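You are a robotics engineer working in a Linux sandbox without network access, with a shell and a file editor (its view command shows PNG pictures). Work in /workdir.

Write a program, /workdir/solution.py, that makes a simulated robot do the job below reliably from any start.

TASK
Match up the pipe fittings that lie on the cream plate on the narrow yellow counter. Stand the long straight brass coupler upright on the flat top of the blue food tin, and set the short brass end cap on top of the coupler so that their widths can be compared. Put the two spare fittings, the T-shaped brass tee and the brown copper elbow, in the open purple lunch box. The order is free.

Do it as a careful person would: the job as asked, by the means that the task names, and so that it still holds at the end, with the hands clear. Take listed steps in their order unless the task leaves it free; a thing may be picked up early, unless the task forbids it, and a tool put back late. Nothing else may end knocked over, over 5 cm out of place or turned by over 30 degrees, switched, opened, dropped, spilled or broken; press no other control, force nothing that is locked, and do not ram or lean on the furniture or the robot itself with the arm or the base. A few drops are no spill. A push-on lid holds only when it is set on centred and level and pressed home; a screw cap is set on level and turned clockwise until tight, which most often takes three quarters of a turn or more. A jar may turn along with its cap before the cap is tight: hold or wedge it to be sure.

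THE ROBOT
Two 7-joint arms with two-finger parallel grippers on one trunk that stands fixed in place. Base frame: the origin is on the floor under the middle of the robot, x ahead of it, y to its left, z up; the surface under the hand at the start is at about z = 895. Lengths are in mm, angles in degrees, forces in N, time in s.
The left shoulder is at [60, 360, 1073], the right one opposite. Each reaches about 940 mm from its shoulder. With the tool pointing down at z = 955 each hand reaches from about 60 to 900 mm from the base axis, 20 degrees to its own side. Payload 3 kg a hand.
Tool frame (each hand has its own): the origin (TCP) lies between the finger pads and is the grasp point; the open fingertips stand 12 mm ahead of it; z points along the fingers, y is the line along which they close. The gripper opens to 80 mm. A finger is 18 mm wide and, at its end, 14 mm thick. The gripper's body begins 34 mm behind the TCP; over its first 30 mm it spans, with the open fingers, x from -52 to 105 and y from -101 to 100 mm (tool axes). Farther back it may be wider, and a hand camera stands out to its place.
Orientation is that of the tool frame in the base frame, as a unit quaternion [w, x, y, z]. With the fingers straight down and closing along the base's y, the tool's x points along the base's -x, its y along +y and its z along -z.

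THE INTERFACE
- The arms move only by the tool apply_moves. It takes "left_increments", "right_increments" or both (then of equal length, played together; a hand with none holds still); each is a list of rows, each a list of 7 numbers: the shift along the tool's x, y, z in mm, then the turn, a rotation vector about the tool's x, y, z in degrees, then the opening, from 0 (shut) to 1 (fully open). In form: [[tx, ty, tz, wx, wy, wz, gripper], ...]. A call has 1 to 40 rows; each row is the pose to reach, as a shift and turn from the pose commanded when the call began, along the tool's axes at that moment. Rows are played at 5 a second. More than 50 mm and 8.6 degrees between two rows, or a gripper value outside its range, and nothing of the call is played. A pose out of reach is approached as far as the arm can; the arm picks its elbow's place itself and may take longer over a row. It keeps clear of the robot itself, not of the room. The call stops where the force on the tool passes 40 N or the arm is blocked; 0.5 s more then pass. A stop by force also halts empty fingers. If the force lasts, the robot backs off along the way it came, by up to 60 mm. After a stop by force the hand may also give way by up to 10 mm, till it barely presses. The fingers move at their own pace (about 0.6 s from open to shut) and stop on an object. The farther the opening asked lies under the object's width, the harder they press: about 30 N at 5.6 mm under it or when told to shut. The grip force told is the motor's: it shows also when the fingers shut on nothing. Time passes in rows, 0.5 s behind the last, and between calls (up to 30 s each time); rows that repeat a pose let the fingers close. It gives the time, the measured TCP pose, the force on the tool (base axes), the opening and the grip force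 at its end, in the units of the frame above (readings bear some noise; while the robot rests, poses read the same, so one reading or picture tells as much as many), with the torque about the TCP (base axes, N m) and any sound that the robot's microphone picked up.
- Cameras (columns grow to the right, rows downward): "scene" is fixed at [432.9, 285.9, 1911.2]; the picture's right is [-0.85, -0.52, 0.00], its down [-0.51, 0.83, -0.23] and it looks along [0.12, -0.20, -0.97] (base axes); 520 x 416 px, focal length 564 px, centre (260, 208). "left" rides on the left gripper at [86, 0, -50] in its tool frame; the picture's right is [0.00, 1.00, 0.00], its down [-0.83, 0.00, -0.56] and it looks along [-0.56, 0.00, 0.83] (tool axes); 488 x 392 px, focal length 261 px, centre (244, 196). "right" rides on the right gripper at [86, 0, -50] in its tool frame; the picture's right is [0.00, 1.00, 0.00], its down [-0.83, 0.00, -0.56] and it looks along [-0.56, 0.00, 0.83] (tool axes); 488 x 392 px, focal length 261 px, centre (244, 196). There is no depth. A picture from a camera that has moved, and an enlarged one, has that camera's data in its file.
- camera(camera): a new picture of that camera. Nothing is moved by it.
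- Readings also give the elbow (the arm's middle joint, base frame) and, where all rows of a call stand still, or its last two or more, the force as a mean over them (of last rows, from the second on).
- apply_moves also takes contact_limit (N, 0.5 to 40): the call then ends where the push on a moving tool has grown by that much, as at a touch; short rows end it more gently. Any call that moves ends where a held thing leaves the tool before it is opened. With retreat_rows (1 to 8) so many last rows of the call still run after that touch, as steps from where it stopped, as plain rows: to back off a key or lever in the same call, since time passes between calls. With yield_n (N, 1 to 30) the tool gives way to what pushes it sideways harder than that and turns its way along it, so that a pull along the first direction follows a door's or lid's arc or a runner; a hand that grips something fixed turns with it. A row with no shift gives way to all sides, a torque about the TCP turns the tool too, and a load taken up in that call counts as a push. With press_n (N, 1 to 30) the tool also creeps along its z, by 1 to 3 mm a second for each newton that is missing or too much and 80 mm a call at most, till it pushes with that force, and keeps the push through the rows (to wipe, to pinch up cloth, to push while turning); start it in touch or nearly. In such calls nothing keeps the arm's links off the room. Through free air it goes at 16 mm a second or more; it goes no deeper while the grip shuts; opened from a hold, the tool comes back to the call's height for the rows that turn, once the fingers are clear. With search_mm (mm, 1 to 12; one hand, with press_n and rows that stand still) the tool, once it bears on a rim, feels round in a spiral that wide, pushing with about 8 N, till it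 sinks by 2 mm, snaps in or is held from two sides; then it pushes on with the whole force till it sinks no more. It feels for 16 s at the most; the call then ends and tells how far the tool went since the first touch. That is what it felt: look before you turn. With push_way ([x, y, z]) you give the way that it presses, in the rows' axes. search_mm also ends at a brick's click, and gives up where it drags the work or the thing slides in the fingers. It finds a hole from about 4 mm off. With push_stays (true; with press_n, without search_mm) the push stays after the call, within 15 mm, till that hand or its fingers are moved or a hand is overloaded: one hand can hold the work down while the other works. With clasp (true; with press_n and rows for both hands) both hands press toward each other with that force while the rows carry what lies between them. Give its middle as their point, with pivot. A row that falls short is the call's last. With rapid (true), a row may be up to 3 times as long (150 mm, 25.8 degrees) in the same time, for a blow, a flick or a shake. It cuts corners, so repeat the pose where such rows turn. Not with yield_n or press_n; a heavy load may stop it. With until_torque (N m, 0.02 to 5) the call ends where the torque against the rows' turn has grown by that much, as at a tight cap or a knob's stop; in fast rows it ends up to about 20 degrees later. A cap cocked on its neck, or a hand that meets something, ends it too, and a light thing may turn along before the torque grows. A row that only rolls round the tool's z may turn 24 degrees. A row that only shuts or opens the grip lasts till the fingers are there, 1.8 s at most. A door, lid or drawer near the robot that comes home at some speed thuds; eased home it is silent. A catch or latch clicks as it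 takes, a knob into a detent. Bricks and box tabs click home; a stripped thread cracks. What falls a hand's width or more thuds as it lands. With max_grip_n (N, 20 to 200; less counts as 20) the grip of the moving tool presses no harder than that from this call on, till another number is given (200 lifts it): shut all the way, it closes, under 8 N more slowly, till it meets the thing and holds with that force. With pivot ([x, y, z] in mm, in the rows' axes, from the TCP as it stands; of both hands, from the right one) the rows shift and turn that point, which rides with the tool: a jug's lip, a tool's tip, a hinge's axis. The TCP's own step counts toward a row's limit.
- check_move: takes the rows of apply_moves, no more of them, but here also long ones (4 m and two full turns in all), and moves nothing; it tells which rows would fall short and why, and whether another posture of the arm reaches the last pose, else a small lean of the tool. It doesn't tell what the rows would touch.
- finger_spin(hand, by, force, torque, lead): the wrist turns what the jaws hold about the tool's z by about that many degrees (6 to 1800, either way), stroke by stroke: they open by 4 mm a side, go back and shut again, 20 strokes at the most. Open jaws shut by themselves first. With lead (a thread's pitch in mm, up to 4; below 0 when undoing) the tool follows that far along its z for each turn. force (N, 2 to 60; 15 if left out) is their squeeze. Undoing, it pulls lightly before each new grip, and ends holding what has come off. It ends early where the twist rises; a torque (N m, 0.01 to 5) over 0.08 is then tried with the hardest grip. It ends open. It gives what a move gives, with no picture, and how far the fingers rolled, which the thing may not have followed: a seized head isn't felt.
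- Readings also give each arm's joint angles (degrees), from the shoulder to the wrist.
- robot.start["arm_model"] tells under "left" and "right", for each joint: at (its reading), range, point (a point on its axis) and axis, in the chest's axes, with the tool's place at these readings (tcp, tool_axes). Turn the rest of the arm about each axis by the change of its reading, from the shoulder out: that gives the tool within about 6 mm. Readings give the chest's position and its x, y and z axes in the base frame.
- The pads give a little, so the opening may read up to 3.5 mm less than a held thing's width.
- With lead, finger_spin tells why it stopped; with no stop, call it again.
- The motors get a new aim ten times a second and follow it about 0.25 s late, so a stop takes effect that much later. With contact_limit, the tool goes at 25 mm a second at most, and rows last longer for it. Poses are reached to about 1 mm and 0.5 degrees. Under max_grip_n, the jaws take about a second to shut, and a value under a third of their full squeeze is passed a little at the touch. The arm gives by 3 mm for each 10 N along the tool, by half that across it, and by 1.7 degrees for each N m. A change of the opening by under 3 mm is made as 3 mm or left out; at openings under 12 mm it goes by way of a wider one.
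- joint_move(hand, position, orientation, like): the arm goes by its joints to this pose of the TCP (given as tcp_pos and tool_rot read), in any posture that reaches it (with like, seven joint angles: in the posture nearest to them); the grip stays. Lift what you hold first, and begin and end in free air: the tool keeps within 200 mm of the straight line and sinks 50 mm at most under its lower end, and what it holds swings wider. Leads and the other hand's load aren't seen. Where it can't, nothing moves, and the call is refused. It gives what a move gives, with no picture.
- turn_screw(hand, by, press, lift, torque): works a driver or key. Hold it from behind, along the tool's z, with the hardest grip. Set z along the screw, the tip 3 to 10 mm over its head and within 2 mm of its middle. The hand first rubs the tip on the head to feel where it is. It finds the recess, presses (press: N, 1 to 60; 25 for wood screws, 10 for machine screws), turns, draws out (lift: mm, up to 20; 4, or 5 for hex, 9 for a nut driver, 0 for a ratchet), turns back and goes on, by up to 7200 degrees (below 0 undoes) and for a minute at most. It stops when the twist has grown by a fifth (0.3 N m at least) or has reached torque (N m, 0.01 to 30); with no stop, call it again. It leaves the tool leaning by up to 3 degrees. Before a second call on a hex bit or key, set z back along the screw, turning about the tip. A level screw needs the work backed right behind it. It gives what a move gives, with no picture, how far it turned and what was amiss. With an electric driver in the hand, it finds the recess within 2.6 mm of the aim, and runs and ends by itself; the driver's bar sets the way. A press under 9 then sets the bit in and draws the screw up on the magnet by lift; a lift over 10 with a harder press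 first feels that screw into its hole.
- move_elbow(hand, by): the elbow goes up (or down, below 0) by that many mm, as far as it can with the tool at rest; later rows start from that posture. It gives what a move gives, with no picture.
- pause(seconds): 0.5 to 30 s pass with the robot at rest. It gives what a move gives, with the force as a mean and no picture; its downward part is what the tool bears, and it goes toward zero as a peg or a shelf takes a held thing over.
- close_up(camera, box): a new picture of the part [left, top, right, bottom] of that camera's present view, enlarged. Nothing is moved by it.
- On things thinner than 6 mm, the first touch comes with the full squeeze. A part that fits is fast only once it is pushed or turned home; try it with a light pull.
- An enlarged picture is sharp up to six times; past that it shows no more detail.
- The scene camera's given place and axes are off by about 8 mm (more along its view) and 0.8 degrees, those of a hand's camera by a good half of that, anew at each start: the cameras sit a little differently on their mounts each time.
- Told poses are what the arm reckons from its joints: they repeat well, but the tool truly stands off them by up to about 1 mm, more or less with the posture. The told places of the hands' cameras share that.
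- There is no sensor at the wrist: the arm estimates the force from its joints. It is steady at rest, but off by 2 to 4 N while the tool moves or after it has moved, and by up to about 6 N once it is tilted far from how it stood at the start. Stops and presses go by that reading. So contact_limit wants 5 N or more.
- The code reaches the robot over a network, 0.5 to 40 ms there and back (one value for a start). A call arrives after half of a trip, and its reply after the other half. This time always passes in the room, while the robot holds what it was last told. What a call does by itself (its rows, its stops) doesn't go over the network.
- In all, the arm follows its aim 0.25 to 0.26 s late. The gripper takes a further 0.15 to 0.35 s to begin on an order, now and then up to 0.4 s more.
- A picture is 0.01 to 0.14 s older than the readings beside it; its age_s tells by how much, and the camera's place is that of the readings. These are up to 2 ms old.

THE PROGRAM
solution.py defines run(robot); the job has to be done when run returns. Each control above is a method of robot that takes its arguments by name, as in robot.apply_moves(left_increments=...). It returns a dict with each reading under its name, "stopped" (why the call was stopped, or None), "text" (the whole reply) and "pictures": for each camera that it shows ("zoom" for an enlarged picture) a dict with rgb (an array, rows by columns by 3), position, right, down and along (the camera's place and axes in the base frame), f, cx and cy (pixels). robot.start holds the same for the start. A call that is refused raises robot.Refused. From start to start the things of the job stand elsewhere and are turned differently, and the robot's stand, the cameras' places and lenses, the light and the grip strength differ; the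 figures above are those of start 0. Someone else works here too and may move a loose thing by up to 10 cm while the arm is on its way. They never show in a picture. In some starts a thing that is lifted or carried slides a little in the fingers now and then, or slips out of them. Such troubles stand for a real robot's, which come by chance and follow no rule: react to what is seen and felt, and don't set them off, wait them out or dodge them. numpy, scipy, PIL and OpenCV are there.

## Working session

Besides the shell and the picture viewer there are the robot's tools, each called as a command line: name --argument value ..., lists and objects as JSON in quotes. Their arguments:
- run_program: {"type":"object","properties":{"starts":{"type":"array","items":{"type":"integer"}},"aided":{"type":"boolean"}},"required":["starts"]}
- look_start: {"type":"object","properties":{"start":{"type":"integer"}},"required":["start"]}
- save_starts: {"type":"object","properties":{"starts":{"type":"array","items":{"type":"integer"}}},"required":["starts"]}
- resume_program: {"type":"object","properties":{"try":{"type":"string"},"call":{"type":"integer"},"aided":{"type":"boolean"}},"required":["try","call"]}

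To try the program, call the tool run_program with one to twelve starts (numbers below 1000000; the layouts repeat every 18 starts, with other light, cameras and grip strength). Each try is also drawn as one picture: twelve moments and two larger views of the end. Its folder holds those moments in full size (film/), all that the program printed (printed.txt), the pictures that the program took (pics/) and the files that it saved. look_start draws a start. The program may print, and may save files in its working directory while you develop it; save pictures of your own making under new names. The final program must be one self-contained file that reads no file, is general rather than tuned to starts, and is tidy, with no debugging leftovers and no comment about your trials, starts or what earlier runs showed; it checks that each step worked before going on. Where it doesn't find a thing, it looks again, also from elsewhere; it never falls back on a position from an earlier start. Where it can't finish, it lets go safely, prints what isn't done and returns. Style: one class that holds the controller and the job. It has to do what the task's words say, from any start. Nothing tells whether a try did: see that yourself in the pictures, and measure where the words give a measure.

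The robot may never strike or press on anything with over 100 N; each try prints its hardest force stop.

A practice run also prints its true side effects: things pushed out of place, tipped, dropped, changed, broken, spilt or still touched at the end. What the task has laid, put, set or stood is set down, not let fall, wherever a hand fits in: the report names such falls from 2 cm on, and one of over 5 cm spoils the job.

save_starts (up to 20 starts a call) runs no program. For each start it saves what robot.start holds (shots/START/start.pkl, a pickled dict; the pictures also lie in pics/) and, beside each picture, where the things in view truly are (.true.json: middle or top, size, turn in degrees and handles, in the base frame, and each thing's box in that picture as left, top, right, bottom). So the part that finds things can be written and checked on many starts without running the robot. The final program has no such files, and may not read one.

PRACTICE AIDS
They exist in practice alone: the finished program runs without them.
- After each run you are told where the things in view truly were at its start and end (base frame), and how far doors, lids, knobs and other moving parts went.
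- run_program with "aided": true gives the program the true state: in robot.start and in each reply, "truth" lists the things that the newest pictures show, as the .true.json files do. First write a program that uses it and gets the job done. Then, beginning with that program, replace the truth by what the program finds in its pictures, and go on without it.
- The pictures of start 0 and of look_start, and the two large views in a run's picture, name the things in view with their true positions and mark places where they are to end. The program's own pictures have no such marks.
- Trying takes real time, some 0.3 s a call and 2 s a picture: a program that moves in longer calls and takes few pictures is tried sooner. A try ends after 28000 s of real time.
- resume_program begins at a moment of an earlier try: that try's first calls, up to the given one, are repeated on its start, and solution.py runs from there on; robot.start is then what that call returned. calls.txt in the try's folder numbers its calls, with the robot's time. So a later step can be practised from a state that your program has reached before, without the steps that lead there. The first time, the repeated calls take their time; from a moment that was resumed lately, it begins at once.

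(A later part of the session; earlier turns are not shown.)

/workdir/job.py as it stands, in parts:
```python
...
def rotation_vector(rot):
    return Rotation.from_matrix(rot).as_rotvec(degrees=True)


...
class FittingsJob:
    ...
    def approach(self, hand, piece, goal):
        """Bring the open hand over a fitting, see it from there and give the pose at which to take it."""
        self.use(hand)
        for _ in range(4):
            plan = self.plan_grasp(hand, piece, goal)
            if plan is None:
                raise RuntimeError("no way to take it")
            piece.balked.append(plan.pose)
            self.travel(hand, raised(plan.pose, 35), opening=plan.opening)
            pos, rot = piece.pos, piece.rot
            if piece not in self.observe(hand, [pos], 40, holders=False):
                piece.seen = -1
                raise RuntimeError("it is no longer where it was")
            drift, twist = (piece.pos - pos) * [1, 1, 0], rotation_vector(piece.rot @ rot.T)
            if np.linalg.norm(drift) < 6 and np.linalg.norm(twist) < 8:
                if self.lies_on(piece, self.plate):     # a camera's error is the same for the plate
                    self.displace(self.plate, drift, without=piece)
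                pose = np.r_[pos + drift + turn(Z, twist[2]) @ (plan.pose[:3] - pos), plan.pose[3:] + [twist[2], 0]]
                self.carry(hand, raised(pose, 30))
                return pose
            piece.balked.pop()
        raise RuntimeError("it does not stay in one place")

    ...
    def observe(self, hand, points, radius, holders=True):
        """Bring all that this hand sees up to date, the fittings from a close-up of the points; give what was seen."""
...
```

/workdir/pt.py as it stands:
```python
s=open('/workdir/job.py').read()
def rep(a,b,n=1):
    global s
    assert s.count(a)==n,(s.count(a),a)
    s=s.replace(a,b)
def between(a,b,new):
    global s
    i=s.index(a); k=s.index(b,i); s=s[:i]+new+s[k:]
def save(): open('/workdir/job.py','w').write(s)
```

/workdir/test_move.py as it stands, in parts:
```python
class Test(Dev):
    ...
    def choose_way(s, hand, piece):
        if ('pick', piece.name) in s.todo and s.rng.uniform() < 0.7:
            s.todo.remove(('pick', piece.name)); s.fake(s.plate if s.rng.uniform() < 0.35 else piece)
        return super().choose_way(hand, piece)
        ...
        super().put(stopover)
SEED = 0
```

run_program --starts '[76,77,78,79,80,81,82,83]' --aided true

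```text
start 76: the program ran to its end; ended at 196 s after 266 calls; force stops 0; side effects: none; picture: runs/026_start76/film.png
truly, at the start (base frame, mm): pipe coupler middle [715.0, -10.0, 921.0], turned 0.0 degrees; food tin middle [663.0, -381.0, 945.0], turned 123.0 degrees; pipe cap middle [635.0, -10.0, 909.0], turned 2.0 degrees; pipe tee middle [648.0, -78.0, 911.0], turned 0.0 degrees; lunch box middle [658.0, 279.0, 919.0], turned -37.0 degrees; pipe elbow middle [711.0, -80.0, 909.0], turned 0.0 degrees; right hutch door middle [815.0, -468.0, 1199.0], slid to 0.0 (shut 0.0, open 500.0); left hutch door middle [826.0, 97.0, 1199.0], slid to 0.0 (shut 0.0, open 500.0); dish paste tub middle [755.0, 462.0, 968.0], turned -70.0 degrees; shelf cloth middle [851.0, -174.0, 1506.0], its own corners [[786.0, -235.0, 1438.0], [957.0, -241.0, 1521.0], [964.0, -120.0, 1521.0], [790.0, -116.0, 1443.0]], 80% lying open; enamel plate middle [674.0, -50.0, 907.0], turned 0.0 degrees; water carboy middle [674.0, -665.0, 1110.0], turned -75.0 degrees; dish soap bottle middle [835.0, 488.0, 1026.0], turned 0.0 degrees
truly, at the end (base frame, mm): pipe coupler middle [663.0, -381.0, 1016.0], turned -30.0 degrees; food tin middle [663.0, -381.0, 945.0], turned 124.0 degrees; pipe cap middle [663.0, -380.0, 1046.0], turned 30.0 degrees; pipe tee middle [635.0, 250.0, 910.0], turned 15.0 degrees; lunch box middle [658.0, 279.0, 919.0], turned -37.0 degrees; pipe elbow middle [675.0, 302.0, 908.0], turned 0.0 degrees; right hutch door middle [815.0, -468.0, 1199.0], slid to 0.0 (shut 0.0, open 500.0); dish paste tub middle [755.0, 462.0, 968.0], turned -70.0 degrees; left hutch door middle [826.0, 97.0, 1199.0], slid to 0.0 (shut 0.0, open 500.0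); water carboy middle [674.0, -665.0, 1110.0], turned -75.0 degrees; enamel plate middle [674.0, -51.0, 907.0], turned 0.0 degrees; dish soap bottle middle [835.0, 488.0, 1026.0], turned 0.0 degrees
truly, parts that move: right hutch door slides from 0 (shut) to 500 (open) mm: 0 at the start, 0 to 0 on the way, 0 at the end; left hutch door slides from 0 (shut) to 500 (open) mm: 0 at the start, 0 to 0 on the way, 0 at the end; counter drawer slides from 0 (shut) to 312 (open) mm: 45 at the start, 45 to 45 on the way, 45 at the end
coupler: it is no longer where it was
tee: it is no longer where it was
elbow: it is no longer where it was
Done: the coupler stands on the tin with the cap on it; the tee and the elbow are in the box.
calls 266 time 195.7

start 77: the program ran to its end; ended at 160 s after 216 calls; force stops 0; side effects: none; picture: runs/026_start77/film.png
truly, at the start (base frame, mm): pipe coupler middle [715.0, -10.0, 921.0], turned 0.0 degrees; food tin middle [601.0, -301.0, 945.0], turned 52.0 degrees; pipe cap middle [635.0, -10.0, 909.0], turned 2.0 degrees; pipe tee middle [648.0, -78.0, 911.0], turned 0.0 degrees; lunch box middle [657.0, 253.0, 919.0], turned 151.0 degrees; pipe elbow middle [711.0, -80.0, 909.0], turned 0.0 degrees; left hutch door middle [826.0, 97.0, 1199.0], slid to 0.0 (shut 0.0, open 500.0); enamel plate middle [674.0, -50.0, 907.0], turned 0.0 degrees; right hutch door middle [815.0, -468.0, 1199.0], slid to 0.0 (shut 0.0, open 500.0)
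truly, at the end (base frame, mm): pipe coupler middle [602.0, -301.0, 1016.0], turned -30.0 degrees; food tin middle [601.0, -301.0, 945.0], turned 52.0 degrees; pipe cap middle [601.0, -301.0, 1046.0], turned -30.0 degrees; pipe tee middle [640.0, 222.0, 910.0], turned 15.0 degrees; lunch box middle [657.0, 253.0, 919.0], turned 151.0 degrees; pipe elbow middle [673.0, 281.0, 908.0], turned 30.0 degrees; right hutch door middle [815.0, -468.0, 1199.0], slid to 0.0 (shut 0.0, open 500.0); dish paste tub middle [755.0, 462.0, 968.0], turned -70.0 degrees; left hutch door middle [826.0, 97.0, 1199.0], slid to 0.0 (shut 0.0, open 500.0); water carboy middle [674.0, -665.0, 1110.0], turned -75.0 degrees; enamel plate middle [674.0, -50.0, 907.0], turned 0.0 degrees; dish soap bottle middle [835.0, 488.0, 1026.0], turned 0.0 degrees
truly, parts that move: left hutch door slides from 0 (shut) to 500 (open) mm: 0 at the start, 0 to 0 on the way, 0 at the end; right hutch door slides from 0 (shut) to 500 (open) mm: 0 at the start, 0 to 0 on the way, 0 at the end; counter drawer slides from 0 (shut) to 312 (open) mm: 45 at the start, 45 to 45 on the way, 45 at the end
Done: the coupler stands on the tin with the cap on it; the tee and the elbow are in the box.
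calls 216 time 160.2

start 78: the program ran to its end; ended at 174 s after 222 calls; force stops 0; side effects: none; picture: runs/026_start78/film.png
truly, at the start (base frame, mm): pipe coupler middle [665.0, 90.0, 921.0], turned 0.0 degrees; food tin middle [693.0, -203.0, 945.0], turned 87.0 degrees; pipe cap middle [585.0, 90.0, 909.0], turned 2.0 degrees; pipe tee middle [598.0, 22.0, 911.0], turned 0.0 degrees; lunch box middle [633.0, 386.0, 919.0], turned -178.0 degrees; pipe elbow middle [661.0, 20.0, 909.0], turned 0.0 degrees; right hutch door middle [765.0, -368.0, 1199.0], slid to 0.0 (shut 0.0, open 500.0); left hutch door middle [776.0, 197.0, 1199.0], slid to 0.0 (shut 0.0, open 500.0); shelf cloth middle [801.0, -74.0, 1506.0], its own corners [[736.0, -135.0, 1438.0], [907.0, -141.0, 1521.0], [914.0, -20.0, 1521.0], [740.0, -16.0, 1443.0]], 80% lying open; dish paste tub middle [705.0, 562.0, 968.0], turned -70.0 degrees; enamel plate middle [624.0, 50.0, 907.0], turned 0.0 degrees; rolled apron middle [856.0, -86.0, 1546.0], turned 3.0 degrees; water carboy middle [624.0, -565.0, 1110.0], turned -75.0 degrees; dish soap bottle middle [785.0, 588.0, 1026.0], turned 0.0 degrees
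truly, at the end (base frame, mm): pipe coupler middle [694.0, -202.0, 1016.0], turned 30.0 degrees; food tin middle [693.0, -203.0, 945.0], turned 87.0 degrees; pipe cap middle [693.0, -202.0, 1046.0], turned 30.0 degrees; pipe tee middle [632.0, 358.0, 910.0], turned -15.0 degrees; lunch box middle [633.0, 386.0, 919.0], turned -179.0 degrees; pipe elbow middle [631.0, 423.0, 908.0], turned -45.0 degrees; right hutch door middle [765.0, -368.0, 1199.0], slid to 0.0 (shut 0.0, open 500.0); left hutch door middle [776.0, 197.0, 1199.0], slid to 0.0 (shut 0.0, open 500.0); water carboy middle [624.0, -565.0, 1110.0], turned -75.0 degrees; dish paste tub middle [705.0, 562.0, 968.0], turned -70.0 degrees; enamel plate middle [625.0, 50.0, 907.0], turned 0.0 degrees
truly, parts that move: right hutch door slides from 0 (shut) to 500 (open) mm: 0 at the start, 0 to 0 on the way, 0 at the end; left hutch door slides from 0 (shut) to 500 (open) mm: 0 at the start, 0 to 0 on the way, 0 at the end; counter drawer slides from 0 (shut) to 312 (open) mm: 45 at the start, 45 to 45 on the way, 45 at the end
tee: it is no longer where it was
Done: the coupler stands on the tin with the cap on it; the tee and the elbow are in the box.
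calls 222 time 173.5

start 79: the program ran to its end; ended at 220 s after 284 calls; force stops 0; side effects: none; picture: runs/026_start79/film.png
truly, at the start (base frame, mm): pipe coupler middle [715.0, 40.0, 921.0], turned 0.0 degrees; food tin middle [590.0, -171.0, 946.0], turned 89.0 degrees; pipe cap middle [635.0, 40.0, 909.0], turned 2.0 degrees; pipe tee middle [648.0, -28.0, 911.0], turned 0.0 degrees; lunch box middle [698.0, 281.0, 919.0], turned 173.0 degrees; pipe elbow middle [711.0, -30.0, 909.0], turned 0.0 degrees; right hutch door middle [815.0, -418.0, 1199.0], slid to 0.0 (shut 0.0, open 500.0); left hutch door middle [826.0, 147.0, 1199.0], slid to 0.0 (shut 0.0, open 500.0); shelf cloth middle [851.0, -124.0, 1506.0], its own corners [[786.0, -185.0, 1438.0], [957.0, -191.0, 1521.0], [964.0, -70.0, 1521.0], [790.0, -66.0, 1443.0]], 80% lying open; enamel plate middle [674.0, 0.0, 907.0], turned 0.0 degrees
truly, at the end (base frame, mm): pipe coupler middle [592.0, -171.0, 1017.0], turned -30.0 degrees; food tin middle [590.0, -171.0, 946.0], turned 89.0 degrees; pipe cap middle [592.0, -170.0, 1047.0], turned 30.0 degrees; pipe tee middle [700.0, 305.0, 910.0], turned 0.0 degrees; lunch box middle [698.0, 281.0, 919.0], turned 173.0 degrees; pipe elbow middle [693.0, 242.0, 908.0], turned -135.0 degrees; right hutch door middle [815.0, -418.0, 1199.0], slid to 0.0 (shut 0.0, open 500.0); left hutch door middle [826.0, 147.0, 1199.0], slid to 0.0 (shut 0.0, open 500.0); water carboy middle [674.0, -615.0, 1110.0], turned -75.0 degrees; dish paste tub middle [755.0, 512.0, 968.0], turned -70.0 degrees
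truly, parts that move: right hutch door slides from 0 (shut) to 500 (open) mm: 0 at the start, 0 to 0 on the way, 0 at the end; left hutch door slides from 0 (shut) to 500 (open) mm: 0 at the start, 0 to 0 on the way, 0 at the end; counter drawer slides from 0 (shut) to 312 (open) mm: 45 at the start, 45 to 45 on the way, 45 at the end
cap: no way to set it down
tee: it is no longer where it was
elbow: it is no longer where it was
Done: the coupler stands on the tin with the cap on it; the tee and the elbow are in the box.
calls 284 time 220.2

start 80: the program ran to its end; ended at 190 s after 262 calls; force stops 0; side effects: none; picture: runs/026_start80/film.png
truly, at the start (base frame, mm): pipe coupler middle [665.0, 40.0, 921.0], turned 0.0 degrees; food tin middle [633.0, -226.0, 945.0], turned 179.0 degrees; pipe cap middle [585.0, 40.0, 909.0], turned 2.0 degrees; pipe tee middle [598.0, -28.0, 911.0], turned 0.0 degrees; lunch box middle [604.0, 245.0, 919.0], turned 154.0 degrees; pipe elbow middle [661.0, -30.0, 909.0], turned 0.0 degrees; right hutch door middle [765.0, -418.0, 1199.0], slid to 0.0 (shut 0.0, open 500.0); left hutch door middle [776.0, 147.0, 1199.0], slid to 0.0 (shut 0.0, open 500.0); dish paste tub middle [705.0, 512.0, 968.0], turned -70.0 degrees; dish soap bottle middle [785.0, 538.0, 1026.0], turned 0.0 degrees; enamel plate middle [624.0, 0.0, 907.0], turned 0.0 degrees; water carboy middle [624.0, -615.0, 1110.0], turned -75.0 degrees
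truly, at the end (base frame, mm): pipe coupler middle [633.0, -226.0, 1016.0], turned -30.0 degrees; food tin middle [633.0, -226.0, 945.0], turned 179.0 degrees; pipe cap middle [630.0, -226.0, 1046.0], turned 30.0 degrees; pipe tee middle [614.0, 270.0, 910.0], turned 0.0 degrees; lunch box middle [604.0, 245.0, 919.0], turned 154.0 degrees; pipe elbow middle [580.0, 216.0, 908.0], turned 15.0 degrees; right hutch door middle [765.0, -418.0, 1199.0], slid to 0.0 (shut 0.0, open 500.0); left hutch door middle [776.0, 147.0, 1199.0], slid to 0.0 (shut 0.0, open 500.0); water carboy middle [624.0, -615.0, 1110.0], turned -75.0 degrees; dish paste tub middle [705.0, 512.0, 968.0], turned -70.0 degrees; dish soap bottle middle [785.0, 538.0, 1026.0], turned 0.0 degrees
truly, parts that move: right hutch door slides from 0 (shut) to 500 (open) mm: 0 at the start, 0 to 0 on the way, 0 at the end; left hutch door slides from 0 (shut) to 500 (open) mm: 0 at the start, 0 to 0 on the way, 0 at the end; counter drawer slides from 0 (shut) to 312 (open) mm: 45 at the start, 45 to 45 on the way, 45 at the end
cap: it is no longer where it was
tee: it is no longer where it was
elbow: it is no longer where it was
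Done: the coupler stands on the tin with the cap on it; the tee and the elbow are in the box.
calls 262 time 189.7

start 81: the program ran to its end; ended at 197 s after 265 calls; force stops 0; side effects: none; picture: runs/026_start81/film.png
truly, at the start (base frame, mm): pipe coupler middle [715.0, 40.0, 921.0], turned 0.0 degrees; food tin middle [708.0, -269.0, 945.0], turned 121.0 degrees; pipe cap middle [635.0, 40.0, 909.0], turned 2.0 degrees; pipe tee middle [648.0, -28.0, 911.0], turned 0.0 degrees; lunch box middle [654.0, 298.0, 919.0], turned 37.0 degrees; pipe elbow middle [711.0, -30.0, 909.0], turned 0.0 degrees; right hutch door middle [815.0, -418.0, 1199.0], slid to 0.0 (shut 0.0, open 500.0); left hutch door middle [826.0, 147.0, 1199.0], slid to 0.0 (shut 0.0, open 500.0); water carboy middle [674.0, -615.0, 1110.0], turned -75.0 degrees; shelf cloth middle [851.0, -124.0, 1506.0], its own corners [[786.0, -185.0, 1438.0], [957.0, -191.0, 1521.0], [964.0, -70.0, 1521.0], [790.0, -66.0, 1443.0]], 80% lying open; dish paste tub middle [755.0, 512.0, 968.0], turned -70.0 degrees; enamel plate middle [674.0, 0.0, 907.0], turned 0.0 degrees
truly, at the end (base frame, mm): pipe coupler middle [709.0, -268.0, 1016.0], turned 30.0 degrees; food tin middle [708.0, -269.0, 945.0], turned 121.0 degrees; pipe cap middle [708.0, -268.0, 1046.0], turned 30.0 degrees; pipe tee middle [673.0, 274.0, 910.0], turned -15.0 degrees; lunch box middle [654.0, 298.0, 919.0], turned 37.0 degrees; pipe elbow middle [633.0, 328.0, 908.0], turned 0.0 degrees; right hutch door middle [815.0, -418.0, 1199.0], slid to 0.0 (shut 0.0, open 500.0); left hutch door middle [826.0, 147.0, 1199.0], slid to 0.0 (shut 0.0, open 500.0); water carboy middle [674.0, -615.0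, 1110.0], turned -75.0 degrees; dish paste tub middle [755.0, 512.0, 968.0], turned -70.0 degrees
truly, parts that move: right hutch door slides from 0 (shut) to 500 (open) mm: 0 at the start, 0 to 0 on the way, 0 at the end; left hutch door slides from 0 (shut) to 500 (open) mm: 0 at the start, 0 to 0 on the way, 0 at the end; counter drawer slides from 0 (shut) to 312 (open) mm: 45 at the start, 45 to 45 on the way, 45 at the end
cap: it is no longer where it was
tee: it is no longer where it was
elbow: the fingers did not come round it
Done: the coupler stands on the tin with the cap on it; the tee and the elbow are in the box.
calls 265 time 196.8

start 82: the program ran to its end; ended at 217 s after 277 calls; force stops 0; side effects: none; picture: runs/026_start82/film.png
truly, at the start (base frame, mm): pipe coupler middle [715.0, 90.0, 921.0], turned 0.0 degrees; food tin middle [739.0, -140.0, 945.0], turned 54.0 degrees; pipe cap middle [635.0, 90.0, 909.0], turned 2.0 degrees; pipe tee middle [648.0, 22.0, 911.0], turned 0.0 degrees; lunch box middle [658.0, 341.0, 920.0], turned 58.0 degrees; pipe elbow middle [711.0, 20.0, 909.0], turned 0.0 degrees; right hutch door middle [815.0, -368.0, 1199.0], slid to 0.0 (shut 0.0, open 500.0); left hutch door middle [826.0, 197.0, 1199.0], slid to 0.0 (shut 0.0, open 500.0); dish paste tub middle [755.0, 562.0, 968.0], turned -70.0 degrees; enamel plate middle [674.0, 50.0, 907.0], turned 0.0 degrees; shelf cloth middle [851.0, -74.0, 1506.0], its own corners [[786.0, -135.0, 1438.0], [957.0, -141.0, 1521.0], [964.0, -20.0, 1521.0], [790.0, -16.0, 1443.0]], 80% lying open; dish soap bottle middle [835.0, 588.0, 1026.0], turned 0.0 degrees; water carboy middle [674.0, -565.0, 1110.0], turned -75.0 degrees
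truly, at the end (base frame, mm): pipe coupler middle [740.0, -140.0, 1016.0], turned -30.0 degrees; food tin middle [739.0, -140.0, 945.0], turned 54.0 degrees; pipe cap middle [739.0, -141.0, 1046.0], turned 30.0 degrees; pipe tee middle [686.0, 322.0, 910.0], turned 15.0 degrees; lunch box middle [658.0, 341.0, 919.0], turned 58.0 degrees; pipe elbow middle [626.0, 359.0, 909.0], turned 1.0 degrees; right hutch door middle [815.0, -368.0, 1199.0], slid to 0.0 (shut 0.0, open 500.0); water carboy middle [674.0, -565.0, 1110.0], turned -75.0 degrees; left hutch door middle [826.0, 197.0, 1199.0], slid to 0.0 (shut 0.0, open 500.0); dish paste tub middle [755.0, 562.0, 968.0], turned -70.0 degrees; enamel plate middle [674.0, 50.0, 907.0], turned 0.0 degrees
truly, parts that move: right hutch door slides from 0 (shut) to 500 (open) mm: 0 at the start, 0 to 0 on the way, 0 at the end; left hutch door slides from 0 (shut) to 500 (open) mm: 0 at the start, 0 to 0 on the way, 0 at the end; counter drawer slides from 0 (shut) to 312 (open) mm: 45 at the start, 45 to 45 on the way, 45 at the end
coupler: it is no longer where it was
cap: it is no longer where it was
tee: it is no longer where it was
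elbow: it is no longer where it was
Done: the coupler stands on the tin with the cap on it; the tee and the elbow are in the box.
calls 277 time 217.1

start 83: the program ran to its end; ended at 209 s after 262 calls; force stops 1, the hardest at 40 N; side effects: none; picture: runs/026_start83/film.png
truly, at the start (base frame, mm): pipe coupler middle [715.0, 40.0, 921.0], turned 0.0 degrees; food tin middle [690.0, -324.0, 945.0], turned 145.0 degrees; pipe cap middle [635.0, 40.0, 909.0], turned 2.0 degrees; pipe tee middle [648.0, -28.0, 911.0], turned 0.0 degrees; lunch box middle [649.0, 218.0, 920.0], turned -77.0 degrees; pipe elbow middle [711.0, -30.0, 909.0], turned 0.0 degrees; right hutch door middle [815.0, -418.0, 1199.0], slid to 0.0 (shut 0.0, open 500.0); left hutch door middle [826.0, 147.0, 1199.0], slid to 0.0 (shut 0.0, open 500.0); enamel plate middle [674.0, 0.0, 907.0], turned 0.0 degrees; water carboy middle [674.0, -615.0, 1110.0], turned -75.0 degrees; shelf cloth middle [851.0, -124.0, 1506.0], its own corners [[786.0, -185.0, 1438.0], [957.0, -191.0, 1521.0], [964.0, -70.0, 1521.0], [790.0, -66.0, 1443.0]], 80% lying open
truly, at the end (base frame, mm): pipe coupler middle [690.0, -324.0, 1016.0], turned 30.0 degrees; food tin middle [690.0, -324.0, 945.0], turned 145.0 degrees; pipe cap middle [689.0, -324.0, 1046.0], turned 30.0 degrees; pipe tee middle [621.0, 210.0, 911.0], turned -30.0 degrees; lunch box middle [650.0, 218.0, 920.0], turned -76.0 degrees; pipe elbow middle [678.0, 224.0, 908.0], turned -30.0 degrees; right hutch door middle [815.0, -418.0, 1199.0], slid to 0.0 (shut 0.0, open 500.0); left hutch door middle [826.0, 147.0, 1199.0], slid to 0.0 (shut 0.0, open 500.0); water carboy middle [674.0, -615.0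, 1110.0], turned -75.0 degrees
truly, parts that move: right hutch door slides from 0 (shut) to 500 (open) mm: 0 at the start, 0 to 0 on the way, 0 at the end; left hutch door slides from 0 (shut) to 500 (open) mm: 0 at the start, 0 to 0 on the way, 0 at the end; counter drawer slides from 0 (shut) to 312 (open) mm: 45 at the start, 45 to 45 on the way, 45 at the end
coupler: it is no longer where it was
tee: it is no longer where it was
Done: the coupler stands on the tin with the cap on it; the tee and the elbow are in the box.
calls 262 time 209.4
```

```bash
cd /workdir && grep -h "FAIL" runs/026_*/log.txt | grep -c TEST; grep -n -B14 -A8 "stopped" runs/026_start83/log.txt | grep -B14 -A8 -v "as was asked" | awk '/passed|40 N|blocked/{f=NR} {a[NR]=$0} END{for(i=f-16;i<f+10;i++)print a[i]}' | cut -c1-230; echo ------; grep -B22 -A22 "no way to set" runs/026_start79/log.txt | cut -c1-230; echo -----; grep -B14 -A3 "did not come" runs/026_start81/log.txt | cut -c1-230
```

```text
59
59-75 53.8 r 1 [670.6  26.8 927.9 -29.5 -12.2] op 26.6 38.0 F [-0.8, 1.6, 0.9]   
60:76 55.5 r 7 [672.   26.6 922.2 -30.1 -12.6] op 26.6 38.0 F [-1.4, 0.7, 0.6] 6 stopped in row 6 (right hand): the force on the tool changed by as much as was asked; the commanded pose now l 
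61-77 56.7 r 1 [672.   26.6 922.1 -30.1 -12.6] op 37.6 0.0 F [-1.4, 0.9, 0.1]   
62-78 57.8 r 3 [671.5  26.6 957.2 -30.1 -12.6] op 37.6 0.0 F [-0.4, 2.3, -0.5]   
63-79 60.4 r 9 [ 614.    -1.  1089.3    0.1   12.2] op 37.6 0.0 F [-1.7, 0.9, 0.5]   
64-81   SEE plate[673.8  -0.8 900. ]e[-0.2 -0.8] elbow[710.6 -31.  908.6]t0e[-0.4 -1.  -0.4] tee[647.8 -28.9 910.1]t0e[-0.2 -0.9 -0.9] cap[670.6  26.9 907.7]t0e[-0.4 -0.1 -1.3] | cap0.15 tee0.09 elb0.05
65-STEP cap
66-FAIL-TEST belief cap [ 8.4 23.   0. ]
67-WAY cap right None 0.1s
68-86 64.8 r 17 [678.9  45.2 949.2  91.3   6.2] op 37.6 0.0 F [-1.2, 1.5, -0.3]   
69-87   SEE cap[672.7  26.6 907.9]t0e[ 1.7 -0.4 -1.1] | cap1.18 cap1.26 cap0.03 cap0.53 cap0.49
70-90 70.4 r 23 [671.7  26.7 949.6 -29.8   6.1] op 37.6 0.1 F [-1.6, 3.3, 1.5]   
71-91   SEE cap[670.9  27.5 908.1]t0e[-0.1  0.5 -0.9] elbow[710.6 -31.  908.6]t0e[-0.4 -1.  -0.4] | cap0.03 elb0.04
72-92 71.2 r 1 [670.7  27.3 944.  -29.6   5.7] op 37.6 0.0 F [-1.6, 0.9, -0.8]   
73-93 73.2 r 7 [670.5  28.1 913.5 -29.7   6.1] op 37.8 0.1 F [-1.2, 1.2, -0.5] 8  
74-94   SEE cap[670.8  27.7 908.2]t1e[-0.2  0.7 -0.8] elbow[710.5 -30.3 908.9]t1e[-0.5 -0.3 -0.1] | cap0.02 elb0.05
75:95 74.1 r 1 [670.3  27.9 913.9 -29.7   6. ] op 30.8 0.8 F [-0.7, 1.4, 0.8]  stopped in row 1 (right hand): the force on the tool passed its limit at 40 N (the readings are from after the 
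76-96 75.3 r 1 [670.3  27.8 913.7 -29.7   6. ] op 27.1 38.4 F [-0.3, 1.2, 0.2]   
77-97 76.2 r 2 [670.3  28.  933.9 -29.7   6. ] op 27.1 38.1 F [-0.6, 1.6, -1.9]   
78-98   SEE LOAD cap[670.8  28.1 928.7]t1e[-0.2  0.1 -0.3] [0.2 0.4 5.2] | cap0.02 cap0.02 elbinf elbinf
79-FAIL-TEST belief tin [-30.5  35.    0. ]
80-99 78.0 r 5 [ 669.9   27.8 1074.9  -29.6    6. ] op 27.1 38.3 F [-0.3, 2.8, -1.5]   
81-100 80.9 r 12 [ 634.  -289.4 1096.3   -0.4   11.8] op 27.1 38.2 F [-0.1, 2.8, -2.4]   
82-102   SEE tin[ 689.2 -324.6  995. ]e[-0.8 -0.6] coupler[ 689.  -324.9 1016.4]t1e[-2.  -0.9  0.4] LOAD cap[ 635.2 -289.6 1091.3]t3e[-0.8 -0.6 -0.7]T6 [-0.1 -0.2  5.2] | cap0.03 cap0.25 cou0.20 cou0.24
83-104 82.4 r 3 [ 688.2 -324.3 1066.3    0.3    8.5] op 27.1 37.7 F [-0.7, 3.1, -1.0]   
84-106   SEE tin[ 689.5 -324.6  995. ]e[-0.5 -0.6] coupler[ 689.1 -324.8 1016.6]t1e[-1.9 -0.8  0.6] LOAD cap[ 689.7 -324.7 1060.5]t0e[-0.3 -0.7 -0.5]T2 [-0.6 -0.4  5.9] | cap0.02 cap0.02 cou0.09
------
WAY cap right [649.5   7.5 900. ] 1.0s
62 42.8 r 9 [658.3  31.3 956.4 -29.4 -11.9] op 38.8 0.1 F [-0.1, 0.7, 1.4]   
63   SEE cap[634.9  40.4 908.5]t0e[-0.1  0.4 -0.5] | cap0.06
66 43.8 r 1 [640.   36.  957.8 -28.2 -11.9] op 38.8 0.1 F [0.0, -0.3, 0.0]   
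67   SEE cap[634.3  40.1 912.5]t23e[-0.7  0.1  3.5] | cap0.75 cap0.37 cap0.78 cap0.39 cap0.81 cap0.53 cap0.80 cap0.72 cap0.83 cap0.72
70 45.2 r 1 [635.2  39.8 961.  -26.7 -11.8] op 38.8 0.1 F [0.6, -0.5, -1.6]   
71   SEE cap[633.7  40.6 912.9]t21e[-1.3  0.6  3.9] | cap0.72 cap0.35 cap0.78 cap0.38 cap0.78 cap0.51 cap0.76 cap0.69 cap0.77 cap0.69
72 46.3 r 1 [635.4  40.1 956.7 -26.7 -12.3] op 38.8 0.2 F [-0.6, 0.7, 0.3]   
73 48.2 r 7 [634.4  40.1 925.  -26.7 -11.7] op 38.8 0.0 F [0.6, 0.3, -0.5] 8  
74   SEE cap[632.3  40.2 912.9]t16e[-2.7  0.2  3.9] | cap0.69 cap0.35 cap0.58 cap0.23 cap0.85 cap0.60 cap0.83 cap0.81 cap0.83 cap0.81
75 49.8 r 1 [634.6  40.2 925.4 -26.7 -11.7] op 26.8 20.7 F [0.6, 0.3, -0.6]   
77 50.7 r 1 [634.5  39.9 939.7 -26.7 -11.9] op 26.8 20.9 F [-0.8, 0.1, -0.8]   
78 51.8 r 3 [649.    8.1 940.6 -28.6   3.9] op 26.8 21.1 F [0.3, 0.7, -1.6]   
79 52.6 r 1 [648.4   9.1 933.5 -29.2   4.2] op 26.8 20.9 F [-1.6, -1.3, 10.2]   
80   SEE elbow[711.9 -30.1 908.6]t1e[ 0.9 -0.1 -0.4] tee[650.8 -31.9 910. ]t1e[ 1.8 -0.9 -1. ]T1 LOAD cap[651.9   7.2 918.3]t12e[-1.1  1.2  0.3]T16 [-2.8  0.1 15.5] | cap0.16 cap0.16 tee0.08 elb0.03
82 53.8 r 2 [646.6   7.6 934.7 -28.3  -7. ] op 26.8 21.0 F [7.7, 1.4, 15.8]   
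83   SEE tee[650.8 -31.9 910. ]t1e[ 4.8 -0.9 -1. ] LOAD cap[648.1   6.9 918.4]t2e[-0.9 -0.1 -0.6]T5 [-3.7  0.  16. ] | cap0.04 cap0.03 tee0.06
85 54.8 r 1 [644.9   7.5 935.  -28.2  -7.8] op 26.8 21.1 F [10.1, 0.6, 24.2]   
86   SEE tee[650.8 -31.9 910. ]t1e[ 6.8 -0.9 -1. ] LOAD cap[646.2   7.1 918.4]t1e[-0.8  0.1 -0.6]T4 [-3.5  0.2 16.2] | cap0.03 cap0.03 tee0.13
88 55.7 r 1 [641.2   7.6 935.  -28.3  -9.3] op 26.8 20.7 F [5.9, -0.4, 24.9]   
89 56.9 r 10 [641.1   7.7 935.1 -28.3  -9.2] op 26.8 20.8 F [0.8, 0.3, 0.5] 6 stopped in row 4 (right hand): the force on the tool changed by as much as was asked; the commanded pose now l 
90   SEE tee[640.7 -31.2 910.6]t4e[ 0.7 -0.2 -0.4] LOAD cap[642.4   7.  918.1]t1e[-0.6 -0.  -0.9]T3 [-4.2  0.1 16.6] | cap0.03 cap0.03 teeinf tee0.05
FAIL cap no way to set it down
STEP cap
92 58.1 r 1 [641.5   7.3 952.8 -28.2  -9. ] op 26.8 21.0 F [0.3, 0.2, 0.1]   
93 59.8 r 6 [679.8  16.9 954.2  -0.2 -10. ] op 26.8 20.8 F [1.4, -0.5, -0.4]   
94 60.5 r 1 [679.   15.9 931.8   0.2  -9.9] op 26.8 20.8 F [0.9, -0.6, 0.9]   
95   SEE LOAD cap[679.8  15.8 914.3]t2e[-0.2 -0.2 -1.7]T2 [-3.8 -0.1 17.1] | cap0.03 cap0.04
97 61.5 r 1 [679.8  17.7 930.9  -0.1 -12.1] op 26.8 20.3 F [1.1, 0.3, -0.5]   
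98 63.4 r 7 [681.2  16.3 925.5  -0.2 -11.9] op 26.8 20.9 F [1.0, 0.5, -0.7] 6 stopped in row 7 (right hand): the force on the tool changed by as much as was asked; the commanded pose now l 
99 64.5 r 1 [680.   16.3 925.1  -0.2 -12.4] op 37.8 0.1 F [0.6, 0.6, -1.4]   
100 65.6 r 3 [680.2  16.6 960.5  -0.2 -12.4] op 37.8 0.0 F [0.2, -0.9, -0.1]   
STEP cap
101 67.4 r 5 [ 630.7   -7.1 1089.7    0.    11.9] op 37.8 0.0 F [0.9, 0.0, -0.8]   
103   SEE plate[667.4  -0.1 900. ]e[0.4 0.9] elbow[703.7 -30.8 908.7]t0e[-0.3  0.2 -0.3] cap[680.9  17.1 907.2]t1e[-0.1  0.1 -1.8] tee[640.  -30.4 910. ]t0e[-0.   0.6 -1. ] | cap1.13 cap1.14 tee1.22 tee1.20 elb1.25 elb1.23 cap0.74
WAY cap right None 0.9s
108 71.5 r 5 [680.4  16.5 948.4   0.1   6.4] op 37.8 0.2 F [-0.6, -0.4, 0.1]   
109   SEE cap[680.5  16.7 908.1]t0e[-0.5 -0.3 -0.9] | cap0.03
110 72.3 r 1 [679.7  17.5 943.2  -1.    5.8] op 37.8 0.1 F [-0.5, -1.5, 0.4]   
111 74.0 r 6 [680.1  16.1 913.3  -1.    5.6] op 37.8 0.1 F [-0.1, 0.3, 0.7] 8  
112   SEE cap[680.3  16.6 908.2]t1e[-0.7 -0.4 -0.8] | cap0.03
113 75.2 r 1 [680.   16.1 913.2  -1.    5.6] op 27.2 21.0 F [0.0, 0.3, 0.6]   
114 76.2 r 2 [679.9  16.4 933.7  -1.    5.6] op 27.2 20.7 F [0.1, 0.8, -0.3]   
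115   SEE LOAD cap[680.   16.3 928.5]t2e[-1.  -0.7 -0.5] [ 0.4 -0.1  5.2] | cap0.02 cap0.02 elbinf elbinf
FAIL-TEST belief tin [83.4 18.6  0. ]
-----
185 140.4 l 10 [ 612.4   -1.5 1089.2   -0.2   12. ] op 51.7 0.1 F [0.9, 0.2, -0.9]   
187   SEE plate[674.3   0.2 900. ]e[0.3 0.2] elbow[712.1 -29.5 908.8]t0e[ 1.1  1.5 -0.2] | elb0.02
FAIL-TEST belief plate [ 12.5 -19.1   0. ]
WAY elbow left [707.5 -22.5 900. ] 1.4s
194 143.7 l 6 [707.1 -58.7 954.3  -0.2  11.9] op 28.9 0.1 F [-0.4, 0.4, 1.0]   
195   SEE elbow[710.9 -30.  908.7]t0e[-0.1  1.  -0.3] | elb1.78 elbinf elb0.05 elb0.37 elb0.19 elb0.91 elb0.92 elb0.55 elb0.37 elb0.63
198 145.5 l 1 [717.3 -29.7 952.1   0.9   6. ] op 47.9 0.1 F [1.2, 1.6, 0.7]   
199 146.2 l 1 [717.1 -29.5 949.8   0.9   6. ] op 47.9 0.0 F [1.0, 1.5, 0.6]   
200   SEE elbow[711.4 -30.3 908.2]t0e[ 0.4  0.7 -0.8] | elb0.04
201 146.9 l 1 [718.2 -30.8 945.    0.3   6. ] op 47.9 0.1 F [-0.6, 0.8, 0.5]   
202 149.2 l 7 [718.7 -30.7 922.4   0.5   6.1] op 47.9 0.0 F [-1.2, 0.3, 3.0] 8 stopped in row 7 (left hand): the force on the tool changed by as much as was asked; the commanded pose now li 
203 150.2 l 2 [719.  -30.3 922.4   0.6   6.2] op 47.9 0.1 F [1.8, 0.4, 2.2] 8 stopped in row 2 (left hand): the force on the tool changed by as much as was asked; the commanded pose now li 
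204   SEE elbow[712.  -30.9 908.6]t1e[-0.   0.1 -0.4] | elb0.02
205 151.4 l 3 [717.4 -30.7 956.2   0.6   5.7] op 47.9 0.0 F [0.8, 1.0, -0.5]   
FAIL elbow the fingers did not come round it
STEP elbow
WAY elbow left [680.5 -22.5 900. ] 1.1s
212 153.8 l 1 [695.9 -40.5 949.7   1.2   6.2] op 28.9 0.0 F [1.0, 0.6, -0.2]   
```

```bash
cd /workdir && grep -l "passed its limit" runs/*/log.txt | tr '\n' ' '; echo; grep -h "passed its limit" runs/*/log.txt | cut -c1-110 | tail -20; python3 - <<'E'
from pt import *
rep('''            if piece not in self.observe(hand, [pos], 40, holders=False):
                piece.seen = -1
                raise RuntimeError("it is no longer where it was")
            drift, twist = (piece.pos - pos) * [1, 1, 0], rotation_vector(piece.rot @ rot.T)
''','''            seen = piece in self.observe(hand, [pos], 40, holders=False)
            drift, twist = (piece.pos - pos) * [1, 1, 0], rotation_vector(piece.rot @ rot.T)
            if not seen or (np.linalg.norm(drift) > 9 and len(piece.balked) == 1):      # more may have been moved
                piece.seen = -1
                raise RuntimeError("it is no longer where it was")
''')
save()
E
sed -i 's/^SEED = 0/SEED = 1/; s/< 0.35 else piece/< 0.5 else piece/' test_move.py; cat job.py dev.py test_move.py > solution.py
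```

```text
runs/007_start0/log.txt runs/014_start11/log.txt runs/026_start83/log.txt 
469 184.9 l 17 [628.2 529.3 944.4 -89.    0.4] op 41.5 0.1 F [0.7, 0.9, -2.4]  stopped in row 17 (left hand): 
FAIL elbow the arm was stopped: stopped in row 17 (left hand): the force on the tool passed its limit at 40 N 
337 338.4 l 9 [740.  146.5 929.2   0.   -0. ] op 0.0 3.5 F [-1.2, 0.9, 2.2]  stopped in row 9 (left hand): the
95 74.1 r 1 [670.3  27.9 913.9 -29.7   6. ] op 30.8 0.8 F [-0.7, 1.4, 0.8]  stopped in row 1 (right hand): the
```

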